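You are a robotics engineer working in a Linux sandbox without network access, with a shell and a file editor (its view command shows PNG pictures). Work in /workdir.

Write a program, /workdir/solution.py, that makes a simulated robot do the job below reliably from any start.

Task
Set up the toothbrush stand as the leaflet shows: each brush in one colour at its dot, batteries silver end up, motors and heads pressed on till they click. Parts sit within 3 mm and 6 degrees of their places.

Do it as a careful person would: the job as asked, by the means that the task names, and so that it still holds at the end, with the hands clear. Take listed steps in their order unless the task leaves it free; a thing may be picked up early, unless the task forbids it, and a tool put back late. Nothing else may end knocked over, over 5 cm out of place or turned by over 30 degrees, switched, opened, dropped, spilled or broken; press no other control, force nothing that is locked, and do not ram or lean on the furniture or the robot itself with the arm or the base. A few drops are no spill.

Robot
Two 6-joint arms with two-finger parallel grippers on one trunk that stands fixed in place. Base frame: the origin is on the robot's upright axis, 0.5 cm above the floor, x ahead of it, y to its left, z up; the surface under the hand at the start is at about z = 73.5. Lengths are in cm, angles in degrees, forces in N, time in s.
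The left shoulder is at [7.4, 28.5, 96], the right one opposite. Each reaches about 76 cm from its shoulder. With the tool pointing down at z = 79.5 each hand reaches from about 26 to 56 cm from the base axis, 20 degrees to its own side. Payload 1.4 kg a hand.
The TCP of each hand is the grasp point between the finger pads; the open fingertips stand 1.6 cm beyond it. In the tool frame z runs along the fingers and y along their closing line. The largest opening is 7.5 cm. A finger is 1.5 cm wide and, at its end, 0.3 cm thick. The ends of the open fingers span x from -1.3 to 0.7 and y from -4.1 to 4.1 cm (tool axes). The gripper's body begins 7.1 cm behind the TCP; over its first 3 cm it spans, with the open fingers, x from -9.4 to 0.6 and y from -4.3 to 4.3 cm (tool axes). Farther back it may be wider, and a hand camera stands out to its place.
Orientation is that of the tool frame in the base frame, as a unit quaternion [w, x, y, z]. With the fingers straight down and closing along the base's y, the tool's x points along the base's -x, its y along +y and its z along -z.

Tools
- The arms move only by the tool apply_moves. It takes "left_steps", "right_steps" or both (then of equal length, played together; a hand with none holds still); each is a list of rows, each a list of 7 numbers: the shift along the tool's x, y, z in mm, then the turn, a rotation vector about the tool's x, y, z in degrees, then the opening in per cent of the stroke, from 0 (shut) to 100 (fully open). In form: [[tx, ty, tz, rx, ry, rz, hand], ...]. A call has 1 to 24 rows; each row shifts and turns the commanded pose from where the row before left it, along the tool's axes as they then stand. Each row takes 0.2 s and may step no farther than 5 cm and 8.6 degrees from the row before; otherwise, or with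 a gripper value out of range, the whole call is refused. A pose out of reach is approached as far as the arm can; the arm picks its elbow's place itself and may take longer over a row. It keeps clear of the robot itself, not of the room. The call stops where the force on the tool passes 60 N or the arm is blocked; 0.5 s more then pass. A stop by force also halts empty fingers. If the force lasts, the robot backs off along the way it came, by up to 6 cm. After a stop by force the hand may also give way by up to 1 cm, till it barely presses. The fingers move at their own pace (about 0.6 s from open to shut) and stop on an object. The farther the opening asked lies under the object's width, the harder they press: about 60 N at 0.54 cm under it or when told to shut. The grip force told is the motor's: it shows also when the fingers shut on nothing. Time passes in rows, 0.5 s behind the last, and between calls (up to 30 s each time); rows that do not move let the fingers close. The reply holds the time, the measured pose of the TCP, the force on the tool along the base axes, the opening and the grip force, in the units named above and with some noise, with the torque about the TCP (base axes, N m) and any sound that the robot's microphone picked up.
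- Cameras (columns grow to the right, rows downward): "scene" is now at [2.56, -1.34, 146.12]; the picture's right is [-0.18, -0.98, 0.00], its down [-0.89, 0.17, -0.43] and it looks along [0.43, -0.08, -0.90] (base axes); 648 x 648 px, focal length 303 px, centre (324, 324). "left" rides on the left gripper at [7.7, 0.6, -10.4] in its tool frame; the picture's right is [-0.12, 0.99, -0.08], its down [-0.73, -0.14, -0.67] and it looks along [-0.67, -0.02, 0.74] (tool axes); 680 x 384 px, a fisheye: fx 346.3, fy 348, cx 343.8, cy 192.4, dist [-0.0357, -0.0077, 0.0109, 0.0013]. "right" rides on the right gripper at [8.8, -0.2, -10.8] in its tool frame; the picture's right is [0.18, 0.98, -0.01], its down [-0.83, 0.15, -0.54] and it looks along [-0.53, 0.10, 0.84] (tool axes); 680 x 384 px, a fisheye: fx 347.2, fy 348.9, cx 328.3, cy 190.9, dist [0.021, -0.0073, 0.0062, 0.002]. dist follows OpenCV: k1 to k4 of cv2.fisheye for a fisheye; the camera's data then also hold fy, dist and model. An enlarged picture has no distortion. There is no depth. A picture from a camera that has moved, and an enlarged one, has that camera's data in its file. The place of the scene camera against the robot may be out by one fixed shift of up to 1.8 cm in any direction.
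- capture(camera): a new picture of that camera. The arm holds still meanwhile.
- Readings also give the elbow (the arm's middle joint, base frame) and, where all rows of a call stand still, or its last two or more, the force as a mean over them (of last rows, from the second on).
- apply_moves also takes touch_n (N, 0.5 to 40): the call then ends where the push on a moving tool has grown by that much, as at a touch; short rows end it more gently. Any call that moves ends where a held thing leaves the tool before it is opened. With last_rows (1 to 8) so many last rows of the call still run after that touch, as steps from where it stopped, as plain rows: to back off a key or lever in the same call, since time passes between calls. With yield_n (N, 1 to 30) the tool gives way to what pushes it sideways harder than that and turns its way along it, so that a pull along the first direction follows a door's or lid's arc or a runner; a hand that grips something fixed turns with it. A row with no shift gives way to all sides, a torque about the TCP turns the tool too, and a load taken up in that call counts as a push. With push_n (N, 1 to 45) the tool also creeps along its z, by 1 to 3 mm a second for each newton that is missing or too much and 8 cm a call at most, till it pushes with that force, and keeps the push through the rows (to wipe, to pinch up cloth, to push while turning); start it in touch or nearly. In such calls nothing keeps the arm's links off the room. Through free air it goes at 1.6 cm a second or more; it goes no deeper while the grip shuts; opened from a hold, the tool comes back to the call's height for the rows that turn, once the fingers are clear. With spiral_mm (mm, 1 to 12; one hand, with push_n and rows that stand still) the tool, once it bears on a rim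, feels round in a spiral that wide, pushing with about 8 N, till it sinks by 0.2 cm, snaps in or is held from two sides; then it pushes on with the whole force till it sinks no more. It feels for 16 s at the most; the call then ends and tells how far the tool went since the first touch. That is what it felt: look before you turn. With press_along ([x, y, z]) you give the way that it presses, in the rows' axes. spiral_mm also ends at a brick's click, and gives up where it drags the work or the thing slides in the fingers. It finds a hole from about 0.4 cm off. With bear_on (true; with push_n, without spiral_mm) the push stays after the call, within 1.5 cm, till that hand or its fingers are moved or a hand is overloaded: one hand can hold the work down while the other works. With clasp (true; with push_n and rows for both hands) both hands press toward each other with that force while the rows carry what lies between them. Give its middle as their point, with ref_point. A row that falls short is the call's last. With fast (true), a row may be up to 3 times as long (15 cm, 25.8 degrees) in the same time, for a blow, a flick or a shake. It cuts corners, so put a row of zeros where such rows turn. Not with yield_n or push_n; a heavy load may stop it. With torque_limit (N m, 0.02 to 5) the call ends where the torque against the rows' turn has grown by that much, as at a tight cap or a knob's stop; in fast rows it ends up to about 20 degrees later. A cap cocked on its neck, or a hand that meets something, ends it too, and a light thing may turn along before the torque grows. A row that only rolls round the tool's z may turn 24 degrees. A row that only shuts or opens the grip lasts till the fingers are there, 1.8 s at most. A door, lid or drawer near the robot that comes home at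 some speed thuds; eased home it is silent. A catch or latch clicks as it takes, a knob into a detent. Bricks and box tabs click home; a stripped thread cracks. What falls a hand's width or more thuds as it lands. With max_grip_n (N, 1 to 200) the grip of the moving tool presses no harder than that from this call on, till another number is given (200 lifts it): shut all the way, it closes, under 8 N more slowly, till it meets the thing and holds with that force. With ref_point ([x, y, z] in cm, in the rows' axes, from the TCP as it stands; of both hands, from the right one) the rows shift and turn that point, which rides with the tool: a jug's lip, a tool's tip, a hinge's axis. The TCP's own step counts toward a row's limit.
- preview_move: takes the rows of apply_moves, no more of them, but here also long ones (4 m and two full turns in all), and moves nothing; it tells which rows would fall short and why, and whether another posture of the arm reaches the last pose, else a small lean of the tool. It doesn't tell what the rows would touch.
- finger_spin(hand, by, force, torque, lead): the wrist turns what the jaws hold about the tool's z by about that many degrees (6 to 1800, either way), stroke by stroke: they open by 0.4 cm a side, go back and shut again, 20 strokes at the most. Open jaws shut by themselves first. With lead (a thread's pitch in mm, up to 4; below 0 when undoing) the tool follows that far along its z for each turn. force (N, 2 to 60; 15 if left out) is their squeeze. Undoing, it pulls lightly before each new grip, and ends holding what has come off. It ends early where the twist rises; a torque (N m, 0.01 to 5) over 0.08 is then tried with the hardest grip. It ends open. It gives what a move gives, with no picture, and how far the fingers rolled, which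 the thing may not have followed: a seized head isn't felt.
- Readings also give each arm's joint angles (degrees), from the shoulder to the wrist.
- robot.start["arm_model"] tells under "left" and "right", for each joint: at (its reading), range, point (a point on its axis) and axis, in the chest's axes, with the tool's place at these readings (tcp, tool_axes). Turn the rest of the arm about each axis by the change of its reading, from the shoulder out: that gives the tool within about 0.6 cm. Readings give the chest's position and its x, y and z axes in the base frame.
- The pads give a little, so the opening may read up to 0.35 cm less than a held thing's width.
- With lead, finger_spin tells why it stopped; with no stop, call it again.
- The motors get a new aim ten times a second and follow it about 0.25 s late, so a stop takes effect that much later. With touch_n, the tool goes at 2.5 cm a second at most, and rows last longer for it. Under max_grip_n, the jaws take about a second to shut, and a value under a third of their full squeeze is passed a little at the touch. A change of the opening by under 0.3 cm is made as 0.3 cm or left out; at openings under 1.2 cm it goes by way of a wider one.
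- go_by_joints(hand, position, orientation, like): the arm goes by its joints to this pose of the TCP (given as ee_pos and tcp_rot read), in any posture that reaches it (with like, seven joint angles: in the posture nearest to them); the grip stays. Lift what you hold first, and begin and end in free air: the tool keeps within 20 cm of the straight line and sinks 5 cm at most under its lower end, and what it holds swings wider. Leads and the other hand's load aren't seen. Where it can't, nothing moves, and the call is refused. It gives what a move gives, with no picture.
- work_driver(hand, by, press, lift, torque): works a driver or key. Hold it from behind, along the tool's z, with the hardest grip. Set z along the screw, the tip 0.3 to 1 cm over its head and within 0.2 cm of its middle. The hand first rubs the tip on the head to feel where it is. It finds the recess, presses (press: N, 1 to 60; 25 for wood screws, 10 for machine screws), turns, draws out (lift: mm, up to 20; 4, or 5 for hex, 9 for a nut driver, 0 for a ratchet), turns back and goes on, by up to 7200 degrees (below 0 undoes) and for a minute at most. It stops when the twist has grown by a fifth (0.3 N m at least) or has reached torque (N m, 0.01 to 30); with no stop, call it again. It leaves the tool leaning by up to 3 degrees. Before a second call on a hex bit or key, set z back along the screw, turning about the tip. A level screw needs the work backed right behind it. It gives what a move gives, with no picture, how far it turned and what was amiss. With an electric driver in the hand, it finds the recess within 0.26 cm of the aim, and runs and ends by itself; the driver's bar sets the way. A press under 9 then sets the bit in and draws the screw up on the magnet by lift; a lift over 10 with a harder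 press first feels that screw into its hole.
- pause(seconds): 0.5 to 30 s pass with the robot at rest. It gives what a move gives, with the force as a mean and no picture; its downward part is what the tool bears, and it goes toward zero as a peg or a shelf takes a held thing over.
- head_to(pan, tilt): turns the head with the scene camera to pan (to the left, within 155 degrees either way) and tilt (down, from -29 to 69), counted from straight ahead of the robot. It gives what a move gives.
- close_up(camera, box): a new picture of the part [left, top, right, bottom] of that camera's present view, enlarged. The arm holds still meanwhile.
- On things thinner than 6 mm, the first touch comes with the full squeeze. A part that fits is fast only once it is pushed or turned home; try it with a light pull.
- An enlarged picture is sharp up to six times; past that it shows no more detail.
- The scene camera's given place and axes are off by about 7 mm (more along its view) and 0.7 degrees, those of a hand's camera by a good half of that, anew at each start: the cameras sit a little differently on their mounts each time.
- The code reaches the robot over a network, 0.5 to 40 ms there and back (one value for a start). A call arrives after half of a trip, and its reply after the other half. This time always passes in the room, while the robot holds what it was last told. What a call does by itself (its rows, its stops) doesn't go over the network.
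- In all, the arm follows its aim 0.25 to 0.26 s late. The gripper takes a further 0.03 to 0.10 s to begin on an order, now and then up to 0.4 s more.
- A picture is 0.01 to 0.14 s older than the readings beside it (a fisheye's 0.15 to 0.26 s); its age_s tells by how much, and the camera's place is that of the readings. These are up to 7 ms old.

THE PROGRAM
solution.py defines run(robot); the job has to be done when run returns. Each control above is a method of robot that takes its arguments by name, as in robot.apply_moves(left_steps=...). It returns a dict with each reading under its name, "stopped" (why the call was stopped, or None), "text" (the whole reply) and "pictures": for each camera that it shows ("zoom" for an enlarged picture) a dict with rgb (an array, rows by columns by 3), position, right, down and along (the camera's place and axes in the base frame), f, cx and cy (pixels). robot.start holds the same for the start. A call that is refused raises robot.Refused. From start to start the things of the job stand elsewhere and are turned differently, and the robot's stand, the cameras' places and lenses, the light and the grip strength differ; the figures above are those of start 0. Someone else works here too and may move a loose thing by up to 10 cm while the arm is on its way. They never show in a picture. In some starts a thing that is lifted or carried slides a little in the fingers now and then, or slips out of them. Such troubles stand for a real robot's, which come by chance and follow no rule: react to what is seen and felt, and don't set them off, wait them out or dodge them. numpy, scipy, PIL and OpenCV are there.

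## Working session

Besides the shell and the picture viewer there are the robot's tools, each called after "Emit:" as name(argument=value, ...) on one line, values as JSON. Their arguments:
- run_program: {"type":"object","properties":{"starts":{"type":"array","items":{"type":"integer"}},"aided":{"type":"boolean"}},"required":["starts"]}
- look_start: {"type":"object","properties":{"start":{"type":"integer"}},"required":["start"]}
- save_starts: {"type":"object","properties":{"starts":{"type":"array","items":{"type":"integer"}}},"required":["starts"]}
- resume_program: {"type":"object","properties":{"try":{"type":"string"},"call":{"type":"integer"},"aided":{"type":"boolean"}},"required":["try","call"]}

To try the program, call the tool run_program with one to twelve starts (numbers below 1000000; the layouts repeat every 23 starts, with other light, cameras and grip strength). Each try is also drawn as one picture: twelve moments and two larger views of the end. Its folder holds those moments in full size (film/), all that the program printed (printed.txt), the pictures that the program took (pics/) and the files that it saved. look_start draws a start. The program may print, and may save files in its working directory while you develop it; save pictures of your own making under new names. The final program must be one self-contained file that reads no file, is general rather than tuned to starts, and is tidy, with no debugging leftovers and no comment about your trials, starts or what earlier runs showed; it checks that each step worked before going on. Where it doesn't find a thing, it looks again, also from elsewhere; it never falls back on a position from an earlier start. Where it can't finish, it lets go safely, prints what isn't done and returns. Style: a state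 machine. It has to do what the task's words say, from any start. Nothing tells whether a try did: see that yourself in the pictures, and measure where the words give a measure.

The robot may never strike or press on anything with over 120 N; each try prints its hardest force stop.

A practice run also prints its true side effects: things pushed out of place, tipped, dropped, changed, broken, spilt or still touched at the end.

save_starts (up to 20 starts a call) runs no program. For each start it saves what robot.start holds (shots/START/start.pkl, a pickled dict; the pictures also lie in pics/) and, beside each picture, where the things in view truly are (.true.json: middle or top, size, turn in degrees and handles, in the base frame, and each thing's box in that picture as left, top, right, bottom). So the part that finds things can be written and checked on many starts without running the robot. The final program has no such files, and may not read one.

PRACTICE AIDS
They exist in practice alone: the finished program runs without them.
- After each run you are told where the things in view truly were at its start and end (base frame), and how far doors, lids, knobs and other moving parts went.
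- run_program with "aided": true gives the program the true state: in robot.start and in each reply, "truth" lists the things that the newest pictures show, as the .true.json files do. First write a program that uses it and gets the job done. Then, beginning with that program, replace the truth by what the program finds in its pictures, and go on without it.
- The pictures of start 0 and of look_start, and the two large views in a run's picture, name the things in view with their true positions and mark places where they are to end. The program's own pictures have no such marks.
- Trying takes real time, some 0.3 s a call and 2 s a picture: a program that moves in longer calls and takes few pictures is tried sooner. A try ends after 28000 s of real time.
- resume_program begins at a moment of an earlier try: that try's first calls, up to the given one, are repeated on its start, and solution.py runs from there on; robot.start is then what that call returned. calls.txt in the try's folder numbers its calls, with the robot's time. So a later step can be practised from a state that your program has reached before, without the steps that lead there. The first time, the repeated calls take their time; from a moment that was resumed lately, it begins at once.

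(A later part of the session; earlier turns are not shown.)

```bash
cd /workdir && cat src/k_job.py
```

```text
# ----------------------------------------------------------------- the job

REST = (26, 32, 97, -80, 15)    # x, y, z, course and lean of the left hand; the right one mirrors it
SWEEP = ((38, 9, 97, -58, 15), (40, 8, 101, -30, 22), (40, 8, 96, 60, 20), (28, 18, 101, 0, 5), (30, 30, 98, -10, 3),
         (40, 28, 98, 40, 22), (40, 28, 96, 75, 20), (40, 28, 96, 105, 20), REST)

# Where a part that met the rim is tried next: so far away from the camera, and so far to the side.
FEELING = ((0, 0), (0.1, 0), (-0.1, 0), (0, 0), (0.22, 0), (-0.22, 0), (0.05, 0.1), (-0.05, -0.1))


def side_posture(arm, x, y, z, course, lean):
    return arm.kin.inverse(frame(leaning(arm.outward * course * DEG, lean * DEG), [x, arm.outward * y, z]))[0]


def outlooks(arm, point, reaches, leans, asides=(0,), tilt=28):
    """True postures from which the hand's camera has the point in the open part of its view."""
    course, lean, reach, aside = (g.ravel() for g in np.meshgrid(np.arange(-180, 180, 15), leans, reaches, asides))
    R = leaning(course * DEG, lean * DEG)
    ray = (about(1, -tilt * DEG) @ about(0, aside * DEG))[..., 2]
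    T = frame(R, point - (R @ (arm.mount[:3, 3] + reach[:, None] * ray)[..., None])[..., 0])
    q, room = arm.kin.inverse(T)
    return q[(room > 3 * DEG) & (np.abs(q[:, 0]) < 110 * DEG)]


class State(Enum):
    SURVEY = auto()
    CALIBRATE = auto()
    FIND = auto()
    CHOOSE = auto()
    SEARCH = auto()
    APPROACH = auto()
    GRASP = auto()
    CARRY = auto()
    SET_DOWN = auto()
    ALIGN = auto()
    INSERT = auto()
    PRESS = auto()
    RELEASE = auto()
    CHECK = auto()
    RECOVER = auto()
    FINISH = auto()
    DONE = auto()


class Job:
    """The state machine: each state is a method that returns the next state."""

    def __init__(self, robot):
        self.robot, self.state = robot, State.SURVEY
        self.arms = [Arm(robot, side) for side in ("left", "right")]
        self.arms[0].other, self.arms[1].other = self.arms[::-1]
        self.views, self.world, self.leg, self.troubles = [], None, None, 0

    def run(self):
        while self.state is not State.DONE:
            trace(self)  #DBG
            try:
                self.state = getattr(self, self.state.name.lower())()
            except Trouble as trouble:
                print(f"{self.state.name.lower()}: {trouble}")
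                log('TROUBLE', trouble)  #DBG
                self.troubles += 1
                self.state = State.RECOVER if self.troubles < 6 else State.DONE

    # What the states share.

    def travel(self, arm, goal, space=None):
        if np.abs(goal - arm.posture).max() > 1.5 * DEG:
            path = (space or self.world.space(arm.other)).route(arm, goal)
            if path is None:
                raise Trouble("no free way for the arm")
            arm.follow(path, 0.8 if arm.held else 1.0, 3)

    def park(self, arm, space=None):
        self.travel(arm, side_posture(arm, *REST), space)

    def bodies(self, but=None):
        return [self.world.stand, *self.world.standing(but)]

    def sight(self, view, reach, but=None):
        """Lets a hand take its bearings from the stand, and from the parts on the socket that it works at."""
        mounted = [p for p in self.world.standing(but) if p.state != "loose"]
        others = [p for p in self.world.parts if p.state != "missing"]
        if not track_stand(view, self.world.stand, mounted, [p for p in others if p not in mounted], reach):
            return False
        column = [p for p in self.world.column(self.leg.socket) if p is not but]
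        if column:
            track_column(view, column, [self.world.stand, *(p for p in others if p not in column)])
        return True

    def above(self, arm, T, height):
        """The posture as nearly that far above a pose as the arm can rise."""
        q, room = arm.kin.inverse(shifted(T, np.linspace(height, 0, 12)[:, None] * UP))
        return q[np.argmax(room > min(2.5 * DEG, room.max() - 1e-6))]

    def widest_gap(self, arm, T, leg):
        """The opening that leaves the fingers the most room, on their way down to a pose, from all things."""
        space = self.world.space(arm.other, but=leg.part)
        q = np.array([self.above(arm, T, h) for h in (0, 1.5, 3, HOVER)])
        gaps = np.minimum(leg.width + np.arange(0.8, 3.3, 0.4), FULL_OPENING)
        rooms = []
        for gap in gaps:
            solids, floor, _ = space.clearances(arm, q, gap)
            rooms.append(min((gap - leg.width) / 2, solids.min() + 0.05 * gap, 3 * floor.min() + 0.4) + 0.01 * gap)
        return gaps[np.argmax(rooms)]

    # The states.

    def survey(self):
        for arm in self.arms:
            arm.follow([side_posture(arm, *REST)])
            arm.anchor()
        for arm in self.arms:
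            for spot in SWEEP:
                arm.follow([side_posture(arm, *spot)], still=3)
                self.views.append(arm.look())
            fix_mount(arm, self.views[-len(SWEEP):])
        return State.CALIBRATE

    def calibrate(self):
        stand = max((find_stand(v) for v in self.views), key=lambda found: found[0])[1]
        calibration = Calibration(self.arms, stand)
        for reach in (45, 20):
            calibration.sightings.clear()
            for view in self.views:
                view.remodel()
                calibration.add(view, reach)
            calibration.solve()
        for arm in self.arms:
            space = Space(TABLE + 15, arm.other)
            space.box(frame(p=[63, 0, TABLE]), (22, 200, 30))
            for y in (-60, 60):
                space.box(frame(p=[30, y, TABLE]), (100, 20, 80))
            q = outlooks(arm, stand.point(3 * UP), (26, 32, 38, 46, 56), range(-20, 56, 12), (-25, 0, 25))
            q = q[space.clearance(arm, q, FULL_OPENING) > 2]
            for _ in range(3 if len(q) else 0):
                used = [s[1] for s in calibration.sightings if s[0] is arm] + [arm.joints]
                novelty = np.linalg.norm((q[:, None] - used) * [2, 1.5, 1, 1, 1, 0.6], axis=2).min(1)
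                self.travel(arm, q[novelty.argmax()], space)
                calibration.add(arm.look(stand.point(3 * UP), 36), 30)
            self.park(arm, space)
        calibration.solve()
        self.world = World(stand)
        return State.FIND

    def find(self):
        world = self.world
        for view in self.views:
            view.remodel()
        world.leaflet = find_leaflet(self.views, world.stand)
        census(self.views, world.parts, [], world.stand, world.leaflet, [arm.kin.base for arm in self.arms])
        world.holder = [p.middle for p in world.standing() if p.kind is HEAD and p.upright]
        world.marks = [p.middle[:2] for p in world.standing()] + list(world.stand.point(corners(30, 9.5, 0))[:, :2])
        checkpoint(self, True)  #DBG
        self.views = []
        return State.CHOOSE

    def choose(self):
        world = self.world
        for step in STEPS:
            todo = [p for p in world.parts if p.kind in step and p.state != "home"]
            if not todo:
                continue
            begun = [p for p in todo if self.leg and p is self.leg.part]
            for part in begun + sorted(todo, key=lambda p: p.tries):
                leg = part.state != "missing" and plan_transfer(world, part, self.arms, self.leg)
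                if leg:
                    self.leg = leg
                    log('leg', part, leg.arm.side, 'cost', leg.cost, 'g', math.atan2(-leg.grasp[2, 0], -leg.grasp[2, 2]) / DEG, leg.pinch, leg.socket, leg.goal[:3, 3])  #DBG
                    return State.CARRY if part.state == "held" else State.APPROACH
            return State.SEARCH
        return State.FINISH

    def search(self):
        return State.FINISH

    def approach(self):
        leg = self.leg
        arm, part = leg.arm, leg.part
        self.park(arm.other)
        if part.state == "loose":
            arm.local = np.eye(4)
        before = part.pose
        arm.gap = self.widest_gap(arm, part.pose @ leg.grasp, leg)
        self.travel(arm, self.above(arm, part.pose @ leg.grasp, HOVER + 2))
        if part.state == "placed":
            self.sight(arm.look(part.middle, 24), 1.0)
        elif not track_loose(arm.look(part.middle, part.kind.length + 6), part, self.bodies(part)):
            part.state = "missing"
            return State.SEARCH
        moved = difference(part.pose, before)
        return State.CHOOSE if norm(moved[:3]) > 1.2 or norm(moved[3:]) > 12 * DEG else State.GRASP

    def grasp(self):
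        leg = self.leg
        arm, part = leg.arm, leg.part
        grip = apply(leg.grasp, leg.pinch)
        T = part.pose @ leg.grasp
        arm.gap = self.widest_gap(arm, T, leg)
        arm.follow([self.above(arm, T, h) for h in (HOVER, 3.5, 2, 0)], 0.35, 3)
        for attempt in range(3):
            arm.poise(leg.pinch, apply(part.pose, grip), 0.12)
            if abs(apply(arm.pose, leg.pinch)[2] - apply(part.pose, grip)[2]) > 0.25:
                arm.dip(leg.pinch, apply(part.pose, grip))
            view = arm.look(part.middle, part.kind.length + 4)
            if not (self.sight(view, 0.4) if part.state == "placed" else track_loose(view, part, self.bodies(part), 5)):
                part.state = "missing"
                raise Trouble(f"the {part} isn't between the fingers")
            miss = apply(inv(arm.pose) @ part.pose, grip) - leg.pinch
            log('grasp miss', miss, 'gap', arm.gap)  #DBG
            if np.abs(miss).max() < 0.28 + 0.05 * attempt:
                break
        arm.grip(leg.width + 0.6)
        arm.grip(0, part.kind.squeeze)
        log('closed', arm.opening, leg.width, arm.reply[arm.side + '_grip_force'])  #DBG
        if not -0.7 < arm.opening - leg.width < 0.7:
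            raise Trouble(f"the fingers didn't get the {part}")
        planned, seen = inv(leg.grasp), inv(arm.pose) @ part.pose
        R = turn_onto(planned[:3, 2], seen[:3, 2] * [1, 0, 1]) @ planned[:3, :3]
        arm.held, arm.hold = part, frame(R, apply(seen, grip) * [1, 0, 1] - R @ grip)
        mounted, part.state = part.state == "placed", "held"
        if mounted:
            return State.PRESS
        arm.follow([self.above(arm, arm.pose, h) for h in (1.5, 3)], 0.5, 0)
        return State.CARRY

    def carry(self):
        leg = self.leg
        arm, part = leg.arm, leg.part
        rise = 3.0 if leg.socket is None else part.kind.entry - part.kind.drop + 3.0
        self.travel(arm, self.above(arm, leg.goal @ inv(arm.hold), rise))
        if leg.socket is not None and not self.sight(arm.look(leg.goal[:3, 3], 30), 1.2):
            raise Trouble("the stand isn't where it was")
        before = arm.hold
        if not track_held(arm.look(part.point(0.35 * part.kind.length * UP), part.kind.length + 3), leg.pinch, self.bodies()):
            raise Trouble(f"the {part} isn't in the fingers")
        if norm(difference(arm.hold, before)[3:]) > 8 * DEG:
            return State.CHOOSE
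        return State.SET_DOWN if leg.socket is None else State.ALIGN

    def set_down(self):
        arm = self.leg.arm
        arm.line(shifted(self.leg.goal, 1.5 * UP) @ inv(arm.hold), 0.5, 0)
        arm.line(shifted(self.leg.goal, -0.5 * UP) @ inv(arm.hold), 0.15)
        log('set down', difference(arm.held.pose, self.leg.goal) / np.repeat([1, DEG], 3))  #DBG
        return State.RELEASE

    def home_pose(self):
        return frame(self.leg.goal[:3, :3], self.world.home(self.leg.part, self.leg.socket)[:3, 3])

    def watch_foot(self):
        """Looks at the held part and its place in one picture. Returns the view and the middle of the place's mouth."""
        arm, part = self.leg.arm, self.leg.part
        view = arm.look(part.point(0.3 * part.kind.length * UP), part.kind.length + 4)
        self.sight(view, 0.3)
        if not track_held(view, self.leg.pinch, self.bodies()):
            raise Trouble(f"the {part} isn't in the fingers")
        return view, self.home_pose()[:3, 3] + part.scale * part.kind.entry * UP

    def align(self):
        leg = self.leg
        arm, part = leg.arm, leg.part
        entry = shifted(self.home_pose(), part.scale * part.kind.entry * UP)
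        q = arm.kin.inverse(entry @ inv(arm.hold))[0]
        q[1] += 0.8 / arm.kin.jacobian(q, entry[:3, 3])[2, 1]
        arm.line(arm.kin.forward(q), 0.25, 3)
        away = unit((entry[:3, 3] - (arm.pose @ arm.mount)[:3, 3]) * [1, 1, 0])
        feel = np.dot(FEELING[leg.pecks % len(FEELING)], [away, np.cross(UP, away)])
        mouth = entry[:3, 3]
        for attempt in range(5):
            arm.poise(arm.hold[:3, 3], mouth + feel, 0.04)
            mouth = self.watch_foot()[1]
            miss = arm.landing(arm.hold[:3, 3], mouth + feel)[1]
            log('poised', miss, part.pose[2, 3] - mouth[2], 'tilt', part.axis[:2] / DEG)  #DBG
            if norm(miss) < 0.055 + 0.015 * attempt:
                break
        return State.INSERT

    def insert(self):
        leg = self.leg
        arm, part, kind, home = leg.arm, leg.part, leg.part.kind, self.home_pose()
        mouth, arm.heard = home[:3, 3] + part.scale * kind.entry * UP, ""
        for depth in (0.7, 1.3):
            if part.pose[2, 3] > mouth[2] - 0.4:
                arm.dip(arm.hold[:3, 3], mouth - depth * UP)
                log('dipped', part.pose[:3, 3] - mouth, arm.strain / DEG)  #DBG
        if part.pose[2, 3] > mouth[2] - 0.4:
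            view, mouth = self.watch_foot()
            log('on the rim', part.pose[:3, 3] - mouth)  #DBG
            if part.pose[2, 3] > mouth[2] - 0.35:
                leg.pecks += 1
                arm.dip(arm.hold[:3, 3], mouth + 1.8 * UP)
                if leg.pecks == len(FEELING):
                    raise Trouble(f"the {part} doesn't go in")
                return State.ALIGN
        arm.line(shifted(home, (part.scale * kind.drop or -0.4) * UP) @ inv(arm.hold), 0.15)
        log('sunk', part.pose[:3, 3] - home[:3, 3], 'tilt', part.axis[:2] / DEG, arm.strain / DEG, arm.force)  #DBG
        lever = arm.kin.jacobian(arm.posture, home[:3, 3])[2, 3:5]
        return State.PRESS if kind.clicks and norm(lever) < 9 else State.RELEASE

    def press(self):
        arm, part = self.leg.arm, self.leg.part
        per_newton = -arm.kin.jacobian(arm.posture, part.pose[:3, 3])[2] / STIFFNESS
        rest, start = arm.joints, part.pose
        lead = arm.lead(per_newton) * [0, 1, 1, 0, 0, 0]
        for force in range(3, 50, 3):
            if "click" in arm.heard:
                break
            arm.play([rest + lead + force * per_newton], 2)
            log('press', force, difference(part.pose, start) / np.repeat([1, DEG], 3), arm.force, arm.opening)  #DBG
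        part.clicked = "click" in arm.heard
        return State.RELEASE

    def release(self):
        leg = self.leg
        arm, part = leg.arm, leg.part
        strain = arm.strain
        arm.play([arm.joints + s * strain for s in (0.6, 0.3, 0)], 1)
        arm.held = None
        part.state, part.socket = "loose" if leg.socket is None else "placed", leg.socket
        arm.grip(self.widest_gap(arm, arm.pose, leg))
        arm.follow([self.above(arm, arm.pose, h) for h in np.linspace(1, HOVER + 1, 5)], 0.4, 3)
        return State.CHECK

    def check(self):
        leg = self.leg
        arm, part = leg.arm, leg.part
        if leg.socket is None:
            part.pose = leg.goal
            if not track_loose(arm.look(part.middle, part.kind.length + 6), part, self.bodies(part)):
                part.state = "missing"
            return State.CHOOSE
        part.pose = home = self.home_pose()
        view = arm.look(home[:3, 3], 18)
        self.sight(view, 0.6, but=part)
        poses = [shifted(home, h * UP) for h in np.arange(-0.6, part.kind.entry + 0.3, 0.3)]
        share = best_fit(view, part, [*view.screens, *self.bodies(part)], poses, lambda p: leeway([0.07, 0.07, 0.5], [1.5, 1.5, 8]), 0.3)
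        off = difference(part.pose, home)
        log('check', part, share, off / np.repeat([1, DEG], 3)); show(view, [part], [*view.screens, *self.bodies(part)])  #DBG
        if share < 0.4:
            part.state = "missing"
        elif not part.kind.clicks or part.clicked or part.tries:
            part.state = "home"
            if part.kind is HANDLE: part.pose = home
        part.tries += 1
        return State.CHOOSE

    def recover(self):
        arm = self.leg.arm
        if not arm.held or arm.opening < 0.3:
            if arm.held:
                arm.held.state, arm.held = "missing", None
            arm.grip(self.leg.width + 1.5)
        arm.follow([self.above(arm, arm.pose, h) for h in (1.5, 3, HOVER)], 0.4)
        arm.anchor()
        return State.CHOOSE

    def finish(self):
        for arm in self.arms:
            self.park(arm)
        left = [str(p) for p in self.world.parts if p.state != "home"]
        print("Not done: " + ", ".join(left) if left else "The stand is set up.")
        return State.DONE


def run(robot):
    return debug_run(robot)  #DBG
    Job(robot).run()
```

```bash
cd /workdir && cat src/a_base.py src/c_parts.py
```

```text
import copy
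import itertools
import math
from dataclasses import dataclass
from enum import Enum, auto

import cv2
import numpy as np
from scipy.linalg import block_diag
from scipy.sparse.csgraph import dijkstra
from scipy.spatial import ConvexHull
from scipy.spatial.transform import Rotation

UP = np.array([0.0, 0.0, 1.0])
DEG = math.pi / 180


# ---------------------------------------------------------------- geometry

def unit(v):
    v = np.asarray(v, float)
    return v / np.maximum(np.linalg.norm(v, axis=-1, keepdims=True), 1e-12)


def norm(v):
    return float(np.linalg.norm(v))


def wrap(a):
    return (a + math.pi) % (2 * math.pi) - math.pi


def angle_between(a, b):
    return math.acos(float(np.clip(unit(a) @ unit(b), -1, 1)))


def rot(v):
    return cv2.Rodrigues(np.asarray(v, float))[0]


def rotvec(R):
    return Rotation.from_matrix(R).as_rotvec()


def turn_onto(a, b):
    """The smallest rotation that takes direction a to direction b."""
    c = np.cross(unit(a), unit(b))
    if norm(c) < 1e-9:
        c = np.cross(a, [0.6, 0.8, 0.0])
    return rot(unit(c) * angle_between(a, b))


def about(axis, angle):
    """Rotations about the x (0), y (1) or z (2) axis, one for each angle."""
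    angle = np.asarray(angle, float)
    i, j = (axis + 1) % 3, (axis + 2) % 3
    R = np.zeros(angle.shape + (3, 3))
    R[..., axis, axis] = 1
    R[..., i, i] = R[..., j, j] = np.cos(angle)
    R[..., j, i], R[..., i, j] = np.sin(angle), -np.sin(angle)
    return R


def frame(R=None, p=(0, 0, 0)):
    R, p = np.eye(3) if R is None else R, np.asarray(p, float)
    T = np.zeros(np.broadcast_shapes(R.shape[:-2], p.shape[:-1]) + (4, 4))
    T[..., :3, :3], T[..., :3, 3], T[..., 3, 3] = R, p, 1
    return T


def inv(T):
    R = np.swapaxes(T[..., :3, :3], -1, -2)
    return frame(R, -(R @ T[..., :3, 3:])[..., 0])


def apply(T, P):
    return np.asarray(P, float) @ T[:3, :3].T + T[:3, 3]


def apply_each(T, P):
    """Points (m, 3) carried by each of the poses (n, 4, 4)."""
    return P @ np.swapaxes(T[:, :3, :3], 1, 2) + T[:, None, :3, 3]


def shifted(T, d):
    return frame(T[..., :3, :3], T[..., :3, 3] + d)


def nudged(T, x):
    """T shifted by x[:3] and turned about its own origin by x[3:], in the outer axes."""
    return frame(rot(x[3:]) @ T[:3, :3], T[:3, 3] + x[:3])


def difference(A, B):
    """The x with nudged(B, x) == A."""
    return np.r_[A[:3, 3] - B[:3, 3], rotvec(A[:3, :3] @ B[:3, :3].T)]


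def between(A, B, t):
    return nudged(A, t * difference(B, A))


def heading(a):
    return np.array([math.cos(a), math.sin(a), 0.0])


def bearing(v):
    return math.atan2(v[1], v[0])


def leaning(course, lean):
    """The tool's axes with its camera facing along course and its fingers leaning that way from straight down."""
    return about(2, course) @ about(1, math.pi - np.asarray(lean))


# -------------------------------------------------------------- kinematics

class Kinematics:
    """Closed-form model of one arm: yaw, three pitches, wrist yaw and roll."""

    def __init__(self, model, chest):
        pts = np.array(model["point"]) + chest
        at = np.radians(model["at"])
        axes = np.array(model["tool_axes"])
        tcp = np.array(model["tcp"]) + chest
        self.base = np.array([pts[0, 0], pts[0, 1], pts[1, 2]])
        self.offset = norm(pts[1] - self.base)
        self.upper = norm(pts[3] - pts[1])
        self.fore = norm(pts[4] - pts[3])
        self.bend = at[3] - angle_between(pts[3] - pts[1], pts[4] - pts[3])
        yaw_axis = unit(model["axis"][5])
        wrist = pts[5] + yaw_axis * ((pts[6] - pts[5]) @ yaw_axis)
        self.link = norm(wrist - pts[4])
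        self.tool = axes @ (tcp - wrist)
        span = np.radians(np.array(model["range"])[[0, 1, 3, 4, 5, 6]])
        self.sense = np.ones(6)
        if model["axis"][0][2] < 0:
            span[0], self.sense[[0, 4, 5]] = -span[0, ::-1], -1
        span[2, 0] = self.bend
        span[4] -= math.pi / 2
        self.low, self.high = span.T

    def chain(self, q):
        """Shoulder, elbow, wrist pitch and wrist centre, for joints of shape (..., 6)."""
        q = np.asarray(q, float)
        out = np.stack([np.cos(q[..., 0]), np.sin(q[..., 0]), 0 * q[..., 0]], -1)

        def way(a):
            return np.sin(a)[..., None] * out + np.cos(a)[..., None] * UP

        shoulder = self.base + self.offset * out
        elbow = shoulder + self.upper * way(q[..., 1])
        pitch = elbow + self.fore * way(q[..., 1] + q[..., 2] - self.bend)
        wrist = pitch + self.link * way(q[..., 1] + q[..., 2] + q[..., 3])
        return shoulder, elbow, pitch, wrist

    def forward(self, q):
        q = np.asarray(q, float)
        R = about(2, q[..., 0]) @ about(1, q[..., 1:4].sum(-1)) @ about(0, q[..., 4]) @ about(2, q[..., 5])
        return frame(R, self.chain(q)[3] + R @ self.tool)

    def axes(self, q):
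        """A point on each joint's axis and its direction."""
        shoulder, elbow, pitch, wrist = self.chain(q)
        R = about(2, q[0]) @ about(1, q[1:4].sum())
        side = R[:, 1]
        roll = (R @ about(0, q[4]))[:, 2]
        return (np.array([self.base, shoulder, elbow, pitch, wrist, wrist]),
                np.array([UP, side, side, side, R[:, 0], roll]))

    def jacobian(self, q, point=None):
        at, way = self.axes(q)
        point = self.forward(q)[:3, 3] if point is None else point
        return np.vstack([np.cross(way, point - at).T, way.T])

    def inverse(self, T):
        """Joints for poses of shape (..., 4, 4) and their least distance to a joint's end."""
        R = T[..., :3, :3]
        w = T[..., :3, 3] - R @ self.tool - self.base
        q0 = np.arctan2(w[..., 1], w[..., 0])
        c, s = np.cos(q0)[..., None], np.sin(q0)[..., None]
        radial = c * R[..., 0, :] + s * R[..., 1, :]
        side = c * R[..., 1, :] - s * R[..., 0, :]
        q4 = -np.arcsin(np.clip(side[..., 2], -1, 1))
        q5 = np.arctan2(side[..., 0], side[..., 1])
        total = np.arctan2(radial[..., 2], R[..., 2, 2]) % (2 * math.pi)
        r = np.hypot(w[..., 0], w[..., 1]) - self.offset - self.link * np.sin(total)
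        z = w[..., 2] - self.link * np.cos(total)
        cosine = (r * r + z * z - self.upper ** 2 - self.fore ** 2) / (2 * self.upper * self.fore)
        fold = np.arccos(np.clip(cosine, -1, 1))
        q1 = np.arctan2(r, z) - np.arctan2(self.fore * np.sin(fold), self.upper + self.fore * np.cos(fold))
        q2 = fold + self.bend
        q = np.stack([q0, q1, q2, total - q1 - q2, q4, q5], -1)
        room = np.minimum(q - self.low, self.high - q)
        room[..., 2] = np.where(cosine > 1, 1 - cosine, np.minimum(0.4 * fold, room[..., 2]))
        return q, room.min(-1)

    def read(self, reply, side):
        """The pose that best agrees with a reply's rounded joint angles and tool position."""
        q = self.sense * np.radians(np.delete(reply[side + "_joint angles"], 2) - [0, 0, 0, 0, 90, 0])
        J, miss = self.jacobian(q)[:3], reply[side + "_ee_pos"] - self.forward(q)[:3, 3]
        return self.forward(q + J.T @ np.linalg.solve(J @ J.T + 300 * np.eye(3), miss))


# ------------------------------------------------------------------- parts

COLOURS = ("blue", "red", "green")
SOCKET_X = (-4.74, 0.987, 6.714)
BEAKER_X, TUBE_X, ROW_Y, DOT_Y, PLATE_TOP = -11.475, 12.146, 0.217, -3.278, 1.6
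RINGS = [(x, 1.422, 1.975, 4.19) for x in SOCKET_X] + [(BEAKER_X, 2.518, 3.09, 2.765), (TUBE_X, 1.58, 2.074, 2.98)]
HOLDER_TOP = 0.8
TABLE = 73.5    # about where the table is; the stand tells it exactly


def corners(length, width, height):
    return np.array(list(itertools.product((-length / 2, length / 2), (-width / 2, width / 2), (0, height))))


def stand_shapes(colours):
    rings = [Lathe([(outer, PLATE_TOP, "white"), (outer, top, "white"), (inner, top, "white"),
                    (inner, PLATE_TOP, "white")], frame(p=[x, ROW_Y, 0])) for x, inner, outer, top in RINGS]
    dots = [Lathe([(0.8, 0, c), (0, 0, c)], frame(p=[x, DOT_Y, PLATE_TOP + 0.08])) for x, c in zip(SOCKET_X, colours)]
    top = [(sx * (14.555 + d), sy * (4.463 + d), PLATE_TOP - h) for sx in (-1, 1) for sy in (-1, 1)
           for d, h in ((0.02, 0.001), (0.15, 0.04), (0.25, 0.13))]
    return rings + dots + [Hull(top, "white")]


class Stand(Body):
    """The stand: x runs from the beaker's ring to the tube's, and the dots lie toward -y."""

    def __init__(self, colours, pose, scale):
        super().__init__(stand_shapes(colours), pose, scale)
        self.colours = colours


def handle_shapes(c):
    return [Lathe([(0, 0, c), (1.25, 0, c), (1.36, 0.15, c), (1.36, 6.192, c), (1.07, 6.192, c), (1.07, 7.078, c),
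                   (0.987, 7.2, c), (0.85, 7.2, c), (0.77, 3.2, c), (0, 3.2, c)])]


def battery_shapes(c):
    return [Lathe([(0, 0, c), (0.68, 0, c), (0.724, 0.04, c), (0.724, 3.623, "silver"), (0.71, 4.917, "silver"),
                   (0.678, 4.957, "steel"), (0.28, 4.957, "silver"), (0.28, 5.02, "silver"), (0.254, 5.05, "steel"),
                   (0, 5.05, "steel")])]


def motor_shapes(c):
    return [Lathe([(0, 2.2, c), (1.15, 2.2, c), (1.22, 0, c), (1.35, 0, c), (1.355, 2.62, "white"), (1.355, 3.39, c),
                   (1.27, 4.3, c), (0.9, 5.6, c), (0.24, 5.6, "steel"), (0.24, 7.08, "steel"), (0.16, 7.2, "steel"),
                   (0, 7.2, "steel")])]


def head_shapes(c):
    return [Lathe([(0, 0, c), (0.72, 0, c), (0.71, 1.8, c), (0.355, 3.4, c), (0.32, 5.15, c)]),
            Lathe([(0, -0.3, "white"), (0.655, -0.3, "white"), (0.655, 0.3, "white"), (0.585, 0.3, "white"),
                   (0.585, 0.99, "white"), (0, 0.99, "white")], frame(about(0, 90 * DEG), [0, 0, 5.7]))]


def tube_shapes(c):
    return [Hull(np.vstack([oval(1.6, 1.6, 3.25, 24), oval(1.66, 1.6, 3.8, 24), oval(2.33, 0.12, 11.6, 24)]), c),
            Lathe([(0, 0, "white"), (1.52, 0, "white"), (1.52, 2.09, c), (1.61, 2.09, c), (1.61, 2.73, "white"),
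                   (1.61, 3.25, c), (1.5, 3.35, c)])]


def beaker_shapes(c):
    return [Lathe([(0, 0, c), (2.3, 0, c), (2.845, 8.5, c), (2.78, 8.6, c), (2.5, 8.6, c), (2.0, 0.4, c), (0, 0.4, c)])]


@dataclass(eq=False)
class Kind:
    """One sort of part, at the size that goes with a 30 cm stand; heights count from its foot."""
    name: str
    shapes: object
    tiers: tuple        # (from, to, radius) of the cylinders that enclose it
    patch: float        # the height of the middle of its own colour
    grips: tuple        # where it may be held: (height, width, cost, bearings of the hand or None for any)
    squeeze: float
    seat: float         # the height of its foot over the stand's underside, once it is home
    entry: float        # how far it travels from the mouth of its place until it is home
    period: int = 0     # the turn after which it looks the same again, or 0 if it is round
    drop: float = 0.0   # how far short of home the fingers have to let it go
    clicks: bool = False

    @property
    def length(self):
        return self.tiers[-1][1]

    @property
    def radius(self):
        return self.tiers[0][2]


HANDLE = Kind("handle", handle_shapes, ((0, 6.2, 1.35), (6.2, 7.2, 1.07)), 3.5,
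              ((5.0, 2.7, 0, None),), 30, 1.6, 2.6)
BATTERY = Kind("battery", battery_shapes, ((0, 5.05, 0.71),), 1.8,
               ((4.2, 1.44, 0, None),), 25, 4.8, 4.0, drop=1.5)
MOTOR = Kind("motor", motor_shapes, ((0, 4.6, 1.35), (4.6, 5.6, 1.15), (5.6, 7.2, 0.3)), 2.7,
             ((2.6, 2.7, 0, None),), 60, 7.8, 1.0, clicks=True)
HEAD = Kind("head", head_shapes, ((0, 2.6, 0.72), (2.6, 5.0, 0.5), (5.0, 6.36, 0.85)), 2.0,
            ((5.7, 1.31, 0, (0, 180)), (5.7, 1.31, 0.5, (90, 270))), 60, 13.4, 1.6, period=360, clicks=True)
TUBE = Kind("tube", tube_shapes, ((0, 2.1, 1.5), (2.1, 7.0, 1.95), (7.0, 11.6, 2.3)), 6.8,
            ((10.0, 1.3, 0, (0, 180)), (7.5, 4.2, 2.5, (90, 270))), 25, 1.6, 1.4, period=180)
BEAKER = Kind("beaker", beaker_shapes, ((0, 4.3, 2.55), (4.3, 8.6, 2.85)), 4.5,
              ((7.6, 5.69, 0, None),), 25, 1.6, 1.2)
STEPS = ((HANDLE,), (BATTERY,), (MOTOR,), (HEAD,), (TUBE, BEAKER))
KINDS_OF = {**{c: (HANDLE, MOTOR, HEAD) for c in COLOURS}, "black": (BATTERY,), "teal": (TUBE,), "yellow": (BEAKER,)}


class Part(Body):
    """A part of the set. Its state is "missing", "loose", "held", "placed" (at its place) or "home"."""

    def __init__(self, kind, colour, pose=None, scale=1.0):
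        super().__init__(kind.shapes(colour), pose, scale)
        self.kind, self.colour, self.state = kind, colour, "missing"
        self.socket, self.clicked, self.tries = None, False, 0

    def __str__(self):
        return self.kind.name if self.colour not in COLOURS else f"{self.colour} {self.kind.name}"

    @property
    def axis(self):
        return self.pose[:3, 2]

    @property
    def middle(self):
        return self.point(self.kind.length / 2 * UP)

    @property
    def upright(self):
        return self.axis[2] > 0.9

    def skin(self):
        """Points all over the part, in its own axes."""
        return self.scale * np.vstack([oval(r, r, h, 6 if r < 1 else 10) for low, high, r in self.kind.tiers
                                       for h in np.linspace(low, high, 2 + int((high - low) / 3))])


def finger_shapes(opening):
    tip = [(0.53, 0, 1.6), (0.53, 0.28, 1.6), (-0.7, 0, 1.6), (-0.7, 0.28, 1.6)]
    kink = [(0.5, 0, -0.92), (0.5, 0.73, -0.92), (-2.45, -0.03, -0.92), (-2.45, 0.44, -0.92)]
    root = [(0.65, 0.3, -5.4), (0.65, 2.43, -5.4), (-6.5, 0.53, -3.6), (-6.5, 1.2, -3.6), (-6.5, 0.3, -5.4)]
    return [Hull([(x, side * (opening / 2 + t), z) for x, t, z in piece], "robot")
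            for side in (1, -1) for piece in (tip + kink, kink + root)]


def palm_shapes(opening):
    half = opening / 2 + 3.6
    outline = ((1.2, -5.0), (1.2, -10), (-9.5, -10), (-9.5, -3.3))
    return [Hull([(x, y, z) for x, z in outline for y in (-half, half)], "robot")]


def rod(a, b, r):
    length = norm(b - a)
    return Lathe([(0, -r, "robot"), (r, -r, "robot"), (r, length + r, "robot"), (0, length + r, "robot")],
                 frame(turn_onto(UP, b - a), a))


SHELF = frame(p=[4.5, 0, 84.5]), (23.5, 88, 5)    # the plate that carries the arms: its underside and size
TRUNK = [Body([Hull(corners(*SHELF[1]), "robot")], SHELF[0]), Body([rod(89 * UP, 135 * UP, 3.5)], np.eye(4))]


def hand_balls(opening):
    """Balls (x, y, z, radius) in the tool's axes that fill the fingers, the gripper and its camera."""
    balls = []
    for z, back, front_t, back_t, count in ((1.45, -0.75, 0.3, 0.3, 3), (0.6, -1.4, 0.46, 0.36, 3),
                                            (-0.3, -2.0, 0.62, 0.42, 4), (-1.3, -3.0, 0.9, 0.6, 5),
                                            (-2.4, -4.7, 1.3, 0.9, 5), (-3.7, -6.5, 1.8, 1.3, 5),
                                            (-5.7, -9.4, 2.5, 3.3, 6)):
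        for s in np.linspace(0, 1, count):
            r = (front_t + s * (back_t - front_t)) / 2
            x = (0.58 - front_t / 2) * (1 - s) + (back + back_t / 2) * s
            balls += [(x, side * (opening / 2 + r), z, r) for side in (1, -1)]
    balls += [(x, y, -8.6, 1.9) for x in (-0.9, -4.4, -7.9) for y in (-3.2, 0, 3.2)]
    balls += [(-4.4, 0, -12, 3.3), (-4.4, 0, -16.6, 3.5), (1, 0, -13, 1.2), (3.5, 0, -13, 1.2), (6, 0, -13, 1.2)]
    return np.array(balls)
```

```bash
cd /workdir && cat src/d_arm.py src/e_space.py
```

```text
# -------------------------------------------------------------------- arms

FULL_OPENING = 7.5
STIFFNESS = np.array([80, 80, 80, 12, 10, 10]) * 100.0    # N cm per radian
FRICTION = np.array([0.55, 1.0, 0.7, 0.6, 0.75, 0.65]) * DEG
# The errors of an arm, six to a row: joint offsets, sag, play, the tool's seat, the arm's footing.
ERROR_MEAN = np.ravel([[0, 0.28, -0.18, 0.5, 0, 0], [0.03, 0.08, 0.27, 0.56, 0.09, 0.07],
                       [-0.18, -0.06, -0.02, -0.06, -0.09, -0.06], [0.1, 0, 0, 0, 0, 0], [0, 0, 0, 0, -1, 0]])
ERROR_SIZE = np.ravel([[0.4, 0.3, 0.45, 2.2, 2.0, 2.5], [0.03, 0.1, 0.15, 0.3, 0.07, 0.06],
                       [0.03] * 6, [0.06, 0.06, 0.08, 0.2, 0.2, 0.2], [0.45, 0.35, 0.2, 0.35, 0.35, 0.05]])


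class Trouble(Exception):
    """A step didn't go as it should."""


class Stopped(Trouble):
    """The robot ended a move early."""


class Arm:
    """One arm with its gripper and camera. Poses are true ones unless they are called read or aimed."""

    def __init__(self, robot, side):
        self.robot, self.side, self.reply = robot, side, robot.start
        self.outward = 1 if side == "left" else -1
        self.kin = Kinematics(robot.start["arm_model"][side], np.array(robot.start["chest position"]))
        self.ends = self.kin.low.copy(), self.kin.high.copy()
        self.reading = self.aim = self.kin.read(robot.start, side)
        self.lens = robot.start["pictures"][side]
        self.mount = inv(self.reading) @ camera_pose(self.lens)
        self.mount_fix = np.eye(4)
        self.set_errors(ERROR_MEAN)
        self.lag = np.array([-FRICTION, FRICTION])
        self.breakaway = np.full((2, 6), 1.2 * DEG)
        self.slack = np.zeros(6)
        self.gap = FULL_OPENING
        self.held = self.hold = self.other = None
        self.heard = ""

    # The motors' readings against the truth.

    def error_terms(self, q, slack):
        """What each joint error adds to each joint, for read joints (..., 6) and the way that they last turned."""
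        shoulder, elbow, pitch, wrist = self.kin.chain(q)
        hand = (self.kin.forward(q) @ [-4.4, 0, -9, 1])[..., :3]
        plane = about(2, q[..., 0]) @ about(1, q[..., 1:4].sum(-1))
        masses = [((shoulder + elbow) / 2, 1.3), ((elbow + pitch) / 2, 1.0), ((pitch + 3 * wrist) / 4, 0.85), (hand, 0.7)]
        terms = np.zeros(q.shape + (18,))
        terms[..., :6] = np.eye(6)
        for i, at in enumerate((shoulder, elbow, pitch, wrist)):
            moment = sum(0.098 * m * np.cross(UP, p - at) for p, m in masses[i:])
            terms[..., i + 1, 6 + i] = (moment * plane[..., 0 if i == 3 else 1]).sum(-1)
        terms[..., 3, 10], terms[..., 4, 11] = np.tanh(terms[..., 3, 8] / 0.08), np.tanh(terms[..., 4, 9] / 0.08)
        terms[..., 12:] = np.eye(6) * slack
        return terms * DEG

    def model(self, q, slack):
        return self.footing @ self.kin.forward(q + self.error_terms(q, slack) @ self.errors[:18]) @ self.seat

    def joints_for(self, T):
        """The joints that are read when the tool truly is at T."""
        true = q = self.kin.inverse(inv(self.footing) @ T @ inv(self.seat @ self.local))[0]
        for _ in range(3):
            q = true - self.error_terms(q, self.slack) @ self.errors[:18]
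        return q

    def set_errors(self, errors):
        self.errors, self.local = errors, np.eye(4)
        self.seat = frame(rot(errors[21:24] * DEG), errors[18:21])
        self.footing = frame(rot(errors[27:] * DEG), self.kin.base + errors[24:27]) @ frame(p=-self.kin.base)
        offset = self.error_terms(self.joints, 0.0) @ errors[:18]
        self.kin.low, self.kin.high = self.ends[0] + np.maximum(offset, 0), self.ends[1] + np.minimum(offset, 0)

    @property
    def joints(self):
        return self.kin.inverse(self.reading)[0]

    @property
    def strain(self):
        return self.kin.inverse(self.aim)[0] - self.joints

    @property
    def pose(self):
        return self.model(self.joints, self.slack) @ self.local

    @property
    def posture(self):
        return self.kin.inverse(self.pose)[0]

    @property
    def opening(self):
        return self.reply[self.side + "_opening"]

    @property
    def force(self):
        return np.array(self.reply.get(self.side + "_mean force", self.reply[self.side + "_wrist_force"]))

    # Moves.

    def note(self, reply):
        self.reply, self.reading = reply, self.kin.read(reply, self.side)
        self.heard += reply["text"]
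        if reply["stopped"]:
            self.aim = self.reading
        if self.held:
            self.held.pose = self.pose @ self.hold
        if reply["stopped"]:
            raise Stopped(reply["stopped"])

    def play(self, aims, still=2, **options):
        """Aims the motors at each set of joints in turn, a row apiece, and then rests for some rows."""
        rows, aim, hand = [], self.aim, 100 * self.gap / FULL_OPENING
        for q in aims:
            goal = self.kin.forward(np.clip(q, self.ends[0] + [0, 0, 2 * DEG, 0, 0, 0], self.ends[1]))
            d = difference(goal, aim)
            for left in range(max(1, math.ceil(max(norm(d[:3]) / 4.9, norm(d[3:]) / (8.5 * DEG)))), 0, -1):
                step = inv(aim) @ between(aim, goal, 1 / left)
                rows.append([*(step[:3, 3] * 10), *(rotvec(step[:3, :3]) / DEG), hand])
                aim = aim @ step
            aim = goal
        rows += [[0, 0, 0, 0, 0, 0, hand]] * still
        self.aim = aim
        for i in range(0, len(rows), 24):
            steps = {self.side + "_steps": np.array(rows[i:i + 24], float).tolist()}
            self.note(self.robot.apply_moves(**steps, **options))

    def lead(self, way):
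        """How far the aim has to run ahead of joints that turn this way, to overcome their friction."""
        return np.where(way > 0, self.lag[1], self.lag[0])

    def learn_lag(self, travel):
        """Takes the lag of the joints that have just come far enough to show it."""
        for j in np.flatnonzero(np.abs(travel) > 1.2 * DEG):
            lag = self.lag[int(travel[j] > 0)]
            lag[j] += 0.4 * (np.clip(self.strain[j], *sorted(np.sign(travel[j]) * FRICTION[j] * np.array([-0.3, 2.2]))) - lag[j])

    def follow(self, postures, pace=1.0, still=2, **options):
        """Goes through true postures, easing in and out, with the aim running ahead of the friction."""
        bends = np.vstack([self.joints, self.joints_for(self.kin.forward(np.array(postures)))])
        path = np.vstack([np.linspace(a, b, 8) for a, b in zip(bends, bends[1:])])
        T = self.kin.forward(path)
        shift = np.linalg.norm(np.diff(T[:, :3, 3], axis=0), axis=1)
        turn = np.linalg.norm(np.diff(T[:, :3, :3], axis=0), axis=(1, 2)) / math.sqrt(2)
        effort = np.r_[0, np.cumsum(np.maximum(shift / 3.5, turn / (7 * DEG)) / pace + 1e-9)]
        count = math.ceil(effort[-1] + 2.4)
        speed = np.minimum(np.minimum(np.arange(1, count + 1) / 2.5, np.arange(count, 0, -1) / 4.5), 1)
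        ticks = np.r_[0, np.cumsum(speed)] / speed.sum() * effort[-1]
        q = np.stack([np.interp(ticks, effort, path[:, j]) for j in range(6)], 1)
        aims, ahead, run = [], self.strain, np.zeros(6)
        for before, after in zip(q, q[1:]):
            step = after - before
            run = np.where(step * run < 0, step, run + step)
            ahead = np.where(np.abs(run) > 0.08 * DEG, self.lead(run), ahead)
            aims.append(after + ahead)
        self.slack = np.where(np.abs(run) > 0.3 * DEG, np.sign(run), self.slack)
        self.play(aims, still, **options)
        if still > 2:
            self.learn_lag(run)

    def line(self, T, pace=1.0, still=2, **options):
        start = self.pose
        count = math.ceil(norm(T[:3, 3] - start[:3, 3]) / 1.5 + 1e-6)
        poses = np.array([between(start, T, (i + 1) / count) for i in range(count)])
        self.follow(self.kin.inverse(poses)[0], pace, still, **options)

    def pulse(self, steps):
        """Turns joints by small steps. A joint that is eased along sticks and jumps; a short pulse moves it finely."""
        start, ways = self.joints, ((steps > 0).astype(int), range(6))
        rest = start + self.lag.mean(0)
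        kick = np.sign(steps) * (self.breakaway[ways] + np.minimum(np.abs(steps), 0.6 * DEG))
        self.play([rest + steps + kick, rest + steps], 0)
        got = self.joints - start
        short = np.clip(np.sign(steps) * (steps - got), -0.3 * DEG, 0.3 * DEG)
        self.breakaway[ways] = np.clip(self.breakaway[ways] + 0.8 * short, 0.3 * DEG, 2.8 * DEG)
        self.slack = np.where(np.abs(got) > 0.15 * DEG, np.sign(got), self.slack)

    def landing(self, point, target):
        """For a point of the tool that a turn of the shoulder takes to the target's height: that turn,
        by how much the point then misses the target, and how each joint moves its landing place."""
        at = apply(self.pose, point)
        J = self.kin.jacobian(self.posture, at)[:3]
        turn = (target[2] - at[2]) / J[2, 1]
        return turn, (at + turn * J[:, 1] - target)[:2], J[:2] - np.outer(J[:2, 1], J[2] / J[2, 1])

    def poise(self, point, target, within):
        """Trims the arm until the shoulder alone would take a point of the tool onto the target."""
        for attempt in range(8):
            _, miss, effect = self.landing(point, target)
            if norm(miss) < within and (attempt or np.abs(self.strain - self.lag.mean(0)).max() < 0.5 * DEG):
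                break
            used, steps = [3 if norm(effect[:, 3]) > 8 else 2, 4], np.zeros(6)
            steps[used] = np.clip(np.linalg.lstsq(effect[:, used], -miss, rcond=0.05)[0], -1.2 * DEG, 1.2 * DEG)
            self.pulse(steps * (np.abs(steps) * np.linalg.norm(effect, axis=0) > 0.5 * within))
        log('poise', attempt, used if attempt else '', self.landing(point, target)[1], apply(self.pose, point)[2] - target[2], 'fold', (self.joints[2] - self.kin.bend) / DEG)  #DBG

    def dip(self, point, target):
        """Takes a point of the tool to the target's height by the shoulder alone, which makes for a true arc."""
        turn, shoulder = self.landing(point, target)[0], np.eye(6)[1]
        rest = self.joints + np.where(shoulder, self.lead(turn), self.lag.mean(0))
        self.slack = np.where(shoulder, np.sign(turn), self.slack)
        self.play([rest + s * turn * shoulder for s in np.linspace(0, 1, 2 + int(abs(turn) / (0.5 * DEG)))], 1)

    def grip(self, gap, squeeze=None):
        """Opens or shuts the fingers to a gap in cm."""
        self.gap = float(np.clip(gap, 0, FULL_OPENING))
        q = self.joints  #DBG
        self.play([], 2, **({} if squeeze is None else {"max_grip_n": squeeze}))
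        if np.abs(self.joints - q).max() > 0.1 * DEG: log('creep', gap, (self.joints - q) / DEG, self.strain / DEG)  #DBG

    def anchor(self):
        """Gives the robot the aim outright, so that the rows from here on start from a known pose."""
        x, y, z, w = Rotation.from_matrix(self.aim[:3, :3]).as_quat().tolist()
        try:
            self.note(self.robot.go_by_joints(hand=self.side, position=self.aim[:3, 3].tolist(),
                                              orientation=[w, x, y, z]))
        except self.robot.Refused:
            log('anchor refused')  #DBG
            self.play([])

    # Pictures.

    def look(self, point=None, size=14.0):
        """The camera's whole view, or an enlarged one that spans size (cm) around a point."""
        if point is None:
            picture = self.robot.capture(camera=self.side)["pictures"][self.side]
            self.reading = camera_pose(picture) @ inv(self.mount)
        else:
            whole = View(self.lens, self.pose @ self.mount_fix @ self.mount)
            half = int(np.clip(size / 2 / whole.pixel_size(point), 56, whole.size.min() / 2))
            u, v = np.clip(whole.project(point), half, whole.size - half).astype(int).tolist()
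            box = [u - half, v - half, u + half, v + half]
            picture = self.robot.close_up(camera=self.side, box=box)["pictures"]["zoom"]
        snap(self, picture)  #DBG
        return HandView(picture, self)

    def body(self, pose=None):
        """The arm as a camera sees it."""
        pose = self.pose if pose is None else pose
        q = self.kin.inverse(pose)[0]
        shoulder, elbow, pitch, wrist = self.kin.chain(q)
        ends = [(self.kin.base - 5 * UP, shoulder, 6), (shoulder, elbow, 5), (elbow, pitch, 5),
                (pitch, apply(pose, [-4.4, 0, -12]), 4), (wrist, self.yaw_motor(q), 4.2)]
        links = [rod(apply(inv(pose), a), apply(inv(pose), b), r) for a, b, r in ends]
        return Body(finger_shapes(self.opening) + palm_shapes(self.opening) + links, pose)

    def yaw_motor(self, q):
        return self.kin.chain(q)[3] - 6.0 * (about(2, q[..., 0]) @ about(1, q[..., 1:4].sum(-1)))[..., 0]

    def balls(self, q, opening, load=None):
        """Centres (n, m, 3) and radii (m) of balls that fill the arm in true postures q, with a load's points."""
        hand = np.vstack([hand_balls(opening), np.r_[self.mount[:3, 3] + [0.5, 0, -0.9], 2.1]])
        if load is not None:
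            hand = np.vstack([hand, np.c_[load, np.zeros(len(load))]])
        shoulder, elbow, pitch, _ = self.kin.chain(q)
        links = [self.yaw_motor(q), (shoulder + 2 * elbow) / 3] + [elbow + s * (pitch - elbow) for s in np.linspace(0, 1, 5)]
        centres = np.concatenate([apply_each(self.kin.forward(q), hand[:, :3]), np.stack(links, 1)], 1)
        return centres, np.r_[hand[:, 3], np.full(len(links), 4.3)]


class HandView(View):
    """A picture from a hand, with the state of the arm that took it."""

    def __init__(self, picture, arm):
        self.arm, self.joints, self.slack, self.own = arm, arm.joints, arm.slack, arm.body()
        self.mount = inv(arm.reading) @ camera_pose(picture)
        super().__init__(picture, arm.pose @ self.in_tool)
        self.robot = [*TRUNK, arm.other.body()]

    @property
    def in_tool(self):
        return self.arm.mount_fix @ self.mount

    @property
    def tool(self):
        return self.pose @ inv(self.in_tool)

    @property
    def screens(self):
        self.own.pose = self.tool
        return [self.own, *self.robot]

    def remodel(self):
        self.pose = self.arm.model(self.joints, self.slack) @ self.in_tool

    def adopt(self):
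        """Lets the arm take this view's fitted pose as its own."""
        self.arm.local = inv(self.arm.model(self.joints, self.slack)) @ self.tool


# -------------------------------------------------------------- free space

FAR = 3.5    # clearances over this aren't told apart


class Space:
    """What an arm has to keep clear of: a floor, and boxes and cylinders."""

    def __init__(self, floor, other=None):
        self.floor, self.solids, self.sides = floor, [], (-50, 50)
        self.box(*SHELF)
        self.cylinder(frame(p=[0, 0, 60]), 4, 80)
        for y in (-30, 30):
            self.cylinder(frame(p=[6, y, 89]), 6, 10)
        if other:
            self.arm(other, other.posture)

    def box(self, foot, size):
        self.add(foot, np.array(size) / 2, False)

    def cylinder(self, foot, radius, height):
        self.add(foot, np.array([radius, radius, height / 2]), True)

    def add(self, foot, half, rounded):
        middle = foot @ frame(p=half * UP)
        self.solids.append((middle, half, rounded, np.abs(middle[:3, :3]) @ half + FAR))

    def part(self, part):
        for low, high, r in part.scale * np.array(part.kind.tiers):
            self.cylinder(part.pose @ frame(p=low * UP), r, high - low)

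    def arm(self, arm, q):
        T = arm.kin.forward(q)
        shoulder, elbow, pitch, wrist = arm.kin.chain(q)
        self.box(T @ frame(p=[-4.4, 0, -11]), (12, arm.opening + 9, 14))
        self.box(T @ frame(p=[2, 0, -16]), (20, 8, 8))
        for a, b in ((shoulder, elbow), (elbow, pitch), (pitch, wrist), (wrist, arm.yaw_motor(q))):
            self.cylinder(frame(turn_onto(UP, b - a), a - 4 * unit(b - a)), 5.5, norm(b - a) + 8)

    def distances(self, P, r):
        """How far balls, with centres P and radii r, are from the solids."""
        x, y, z = np.ascontiguousarray(P.T)
        least = np.full(len(P), FAR)
        for middle, half, rounded, reach in self.solids:
            c = middle[:3, 3]
            i = np.flatnonzero(np.abs(y - c[1]) < reach[1] + r)
            i = i[(np.abs(x[i] - c[0]) < reach[0] + r[i]) & (np.abs(z[i] - c[2]) < reach[2] + r[i])]
            if len(i):
                d = np.abs((P[i] - c) @ middle[:3, :3])
                d = np.c_[np.hypot(d[:, 0], d[:, 1]), d[:, 2]] - half[1:] if rounded else d - half
                away = np.linalg.norm(np.maximum(d, 0), axis=1) + np.minimum(d.max(1), 0)
                least[i] = np.minimum(least[i], away - r[i])
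        return least

    def clearances(self, arm, q, opening, load=None):
        """For each posture, the arm's least distance from the solids and from the floor, and how far it
        sticks out past the sides of the space that is known to be free of walls."""
        centres, radii = arm.balls(q, opening, load)
        least = self.distances(centres.reshape(-1, 3), np.tile(radii, len(q))).reshape(len(q), -1).min(1)
        shoulder, elbow = arm.kin.chain(q)[:2]
        camera, upper = (arm.kin.forward(q) @ arm.mount)[:, :3, 3] - shoulder, unit(elbow - shoulder)
        own = np.linalg.norm(camera - np.maximum((camera * upper).sum(1), 0)[:, None] * upper, axis=1) - 7
        beyond = (np.maximum(self.sides[0] - centres[..., 1], centres[..., 1] - self.sides[1]) + radii).max(1)
        return np.minimum(least, own), (centres[..., 2] - radii).min(1) - self.floor, beyond

    def clearance(self, arm, q, opening, load=None):
        return np.minimum(*self.clearances(arm, q, opening, load)[:2])

    def route(self, arm, goal, start=None):
        """Postures that take the arm and its load to the goal: straight up, across, and straight down."""
        start = arm.posture if start is None else start
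        load = apply(arm.hold, arm.held.skin()) if arm.held else None
        opening = arm.opening if arm.held else max(arm.gap, arm.opening)
        kin, chance = arm.kin, np.random.default_rng(1)

        def clear(q):
            return self.clearance(arm, q, opening, load)

        def nearest(T):
            q = kin.inverse(T)[0]
            return np.clip(q, kin.low + np.array([2, 2, 14, 2, 2, 2]) * DEG, kin.high - 2 * DEG)

        def column(q):
            qs = np.vstack([q, nearest(shifted(kin.forward(q), np.arange(1, 17)[:, None] * 1.5 * UP))])
            room = clear(np.vstack([qs, (qs[1:] + qs[:-1]) / 2]))
            good = np.minimum(room[1:len(qs)], room[len(qs):]) >= min(room[0] - 0.12, 0.5)
            return qs[:1 + int(np.cumprod(good).sum())]

        ends = [column(start), column(goal)]
        first, count = len(ends[0]), len(ends[0]) + len(ends[1])
        for need, extra in ((2.0, 0), (2.0, 40), (1.0, 80), (0.4, 120)):
            mix = chance.uniform(-0.3, 1.3, (extra + 1, 1)).clip(0, 1)
            spread = chance.uniform([-14, -14, 0], [10, 14, 24], (extra + 1, 3)) * chance.uniform(0.2, 1, (extra + 1, 1))
            vias = nearest(shifted(kin.forward(start + mix * (goal - start)), spread))
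            vias[::5, 1:5] = np.radians([-5, 90, 65, 0])
            nodes = np.vstack([*ends, vias])
            spots = np.c_[kin.forward(nodes)[:, :3, 3], nodes * [10, 10, 10, 10, 10, 8]]
            cost = np.linalg.norm(spots[:, None] - spots, axis=2) + 1e-6
            known = np.abs(np.arange(len(nodes))[:, None] - np.arange(len(nodes))) == 1
            known[count:], known[:, count:], known[first - 1, first], known[first, first - 1] = False, False, False, False
            free = clear(nodes) >= need
            graph = np.where(known, cost, (cost + 2) * (free[:, None] & free))
            for _ in range(150):
                before = dijkstra(graph, indices=0, return_predecessors=True)[1]
                if before[first] < 0:
                    break
                path = [first]
                while path[0]:
                    path.insert(0, before[path[0]])
                for a, b in zip(path, path[1:]):
                    if not known[a, b] and clear(np.linspace(nodes[a], nodes[b], 3 + int(cost[a, b]))).min() < need - 0.05:
                        graph[a, b] = graph[b, a] = 0
                        break
                    known[a, b] = True
                else:
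                    return nodes[path[1:]]
        return None
```

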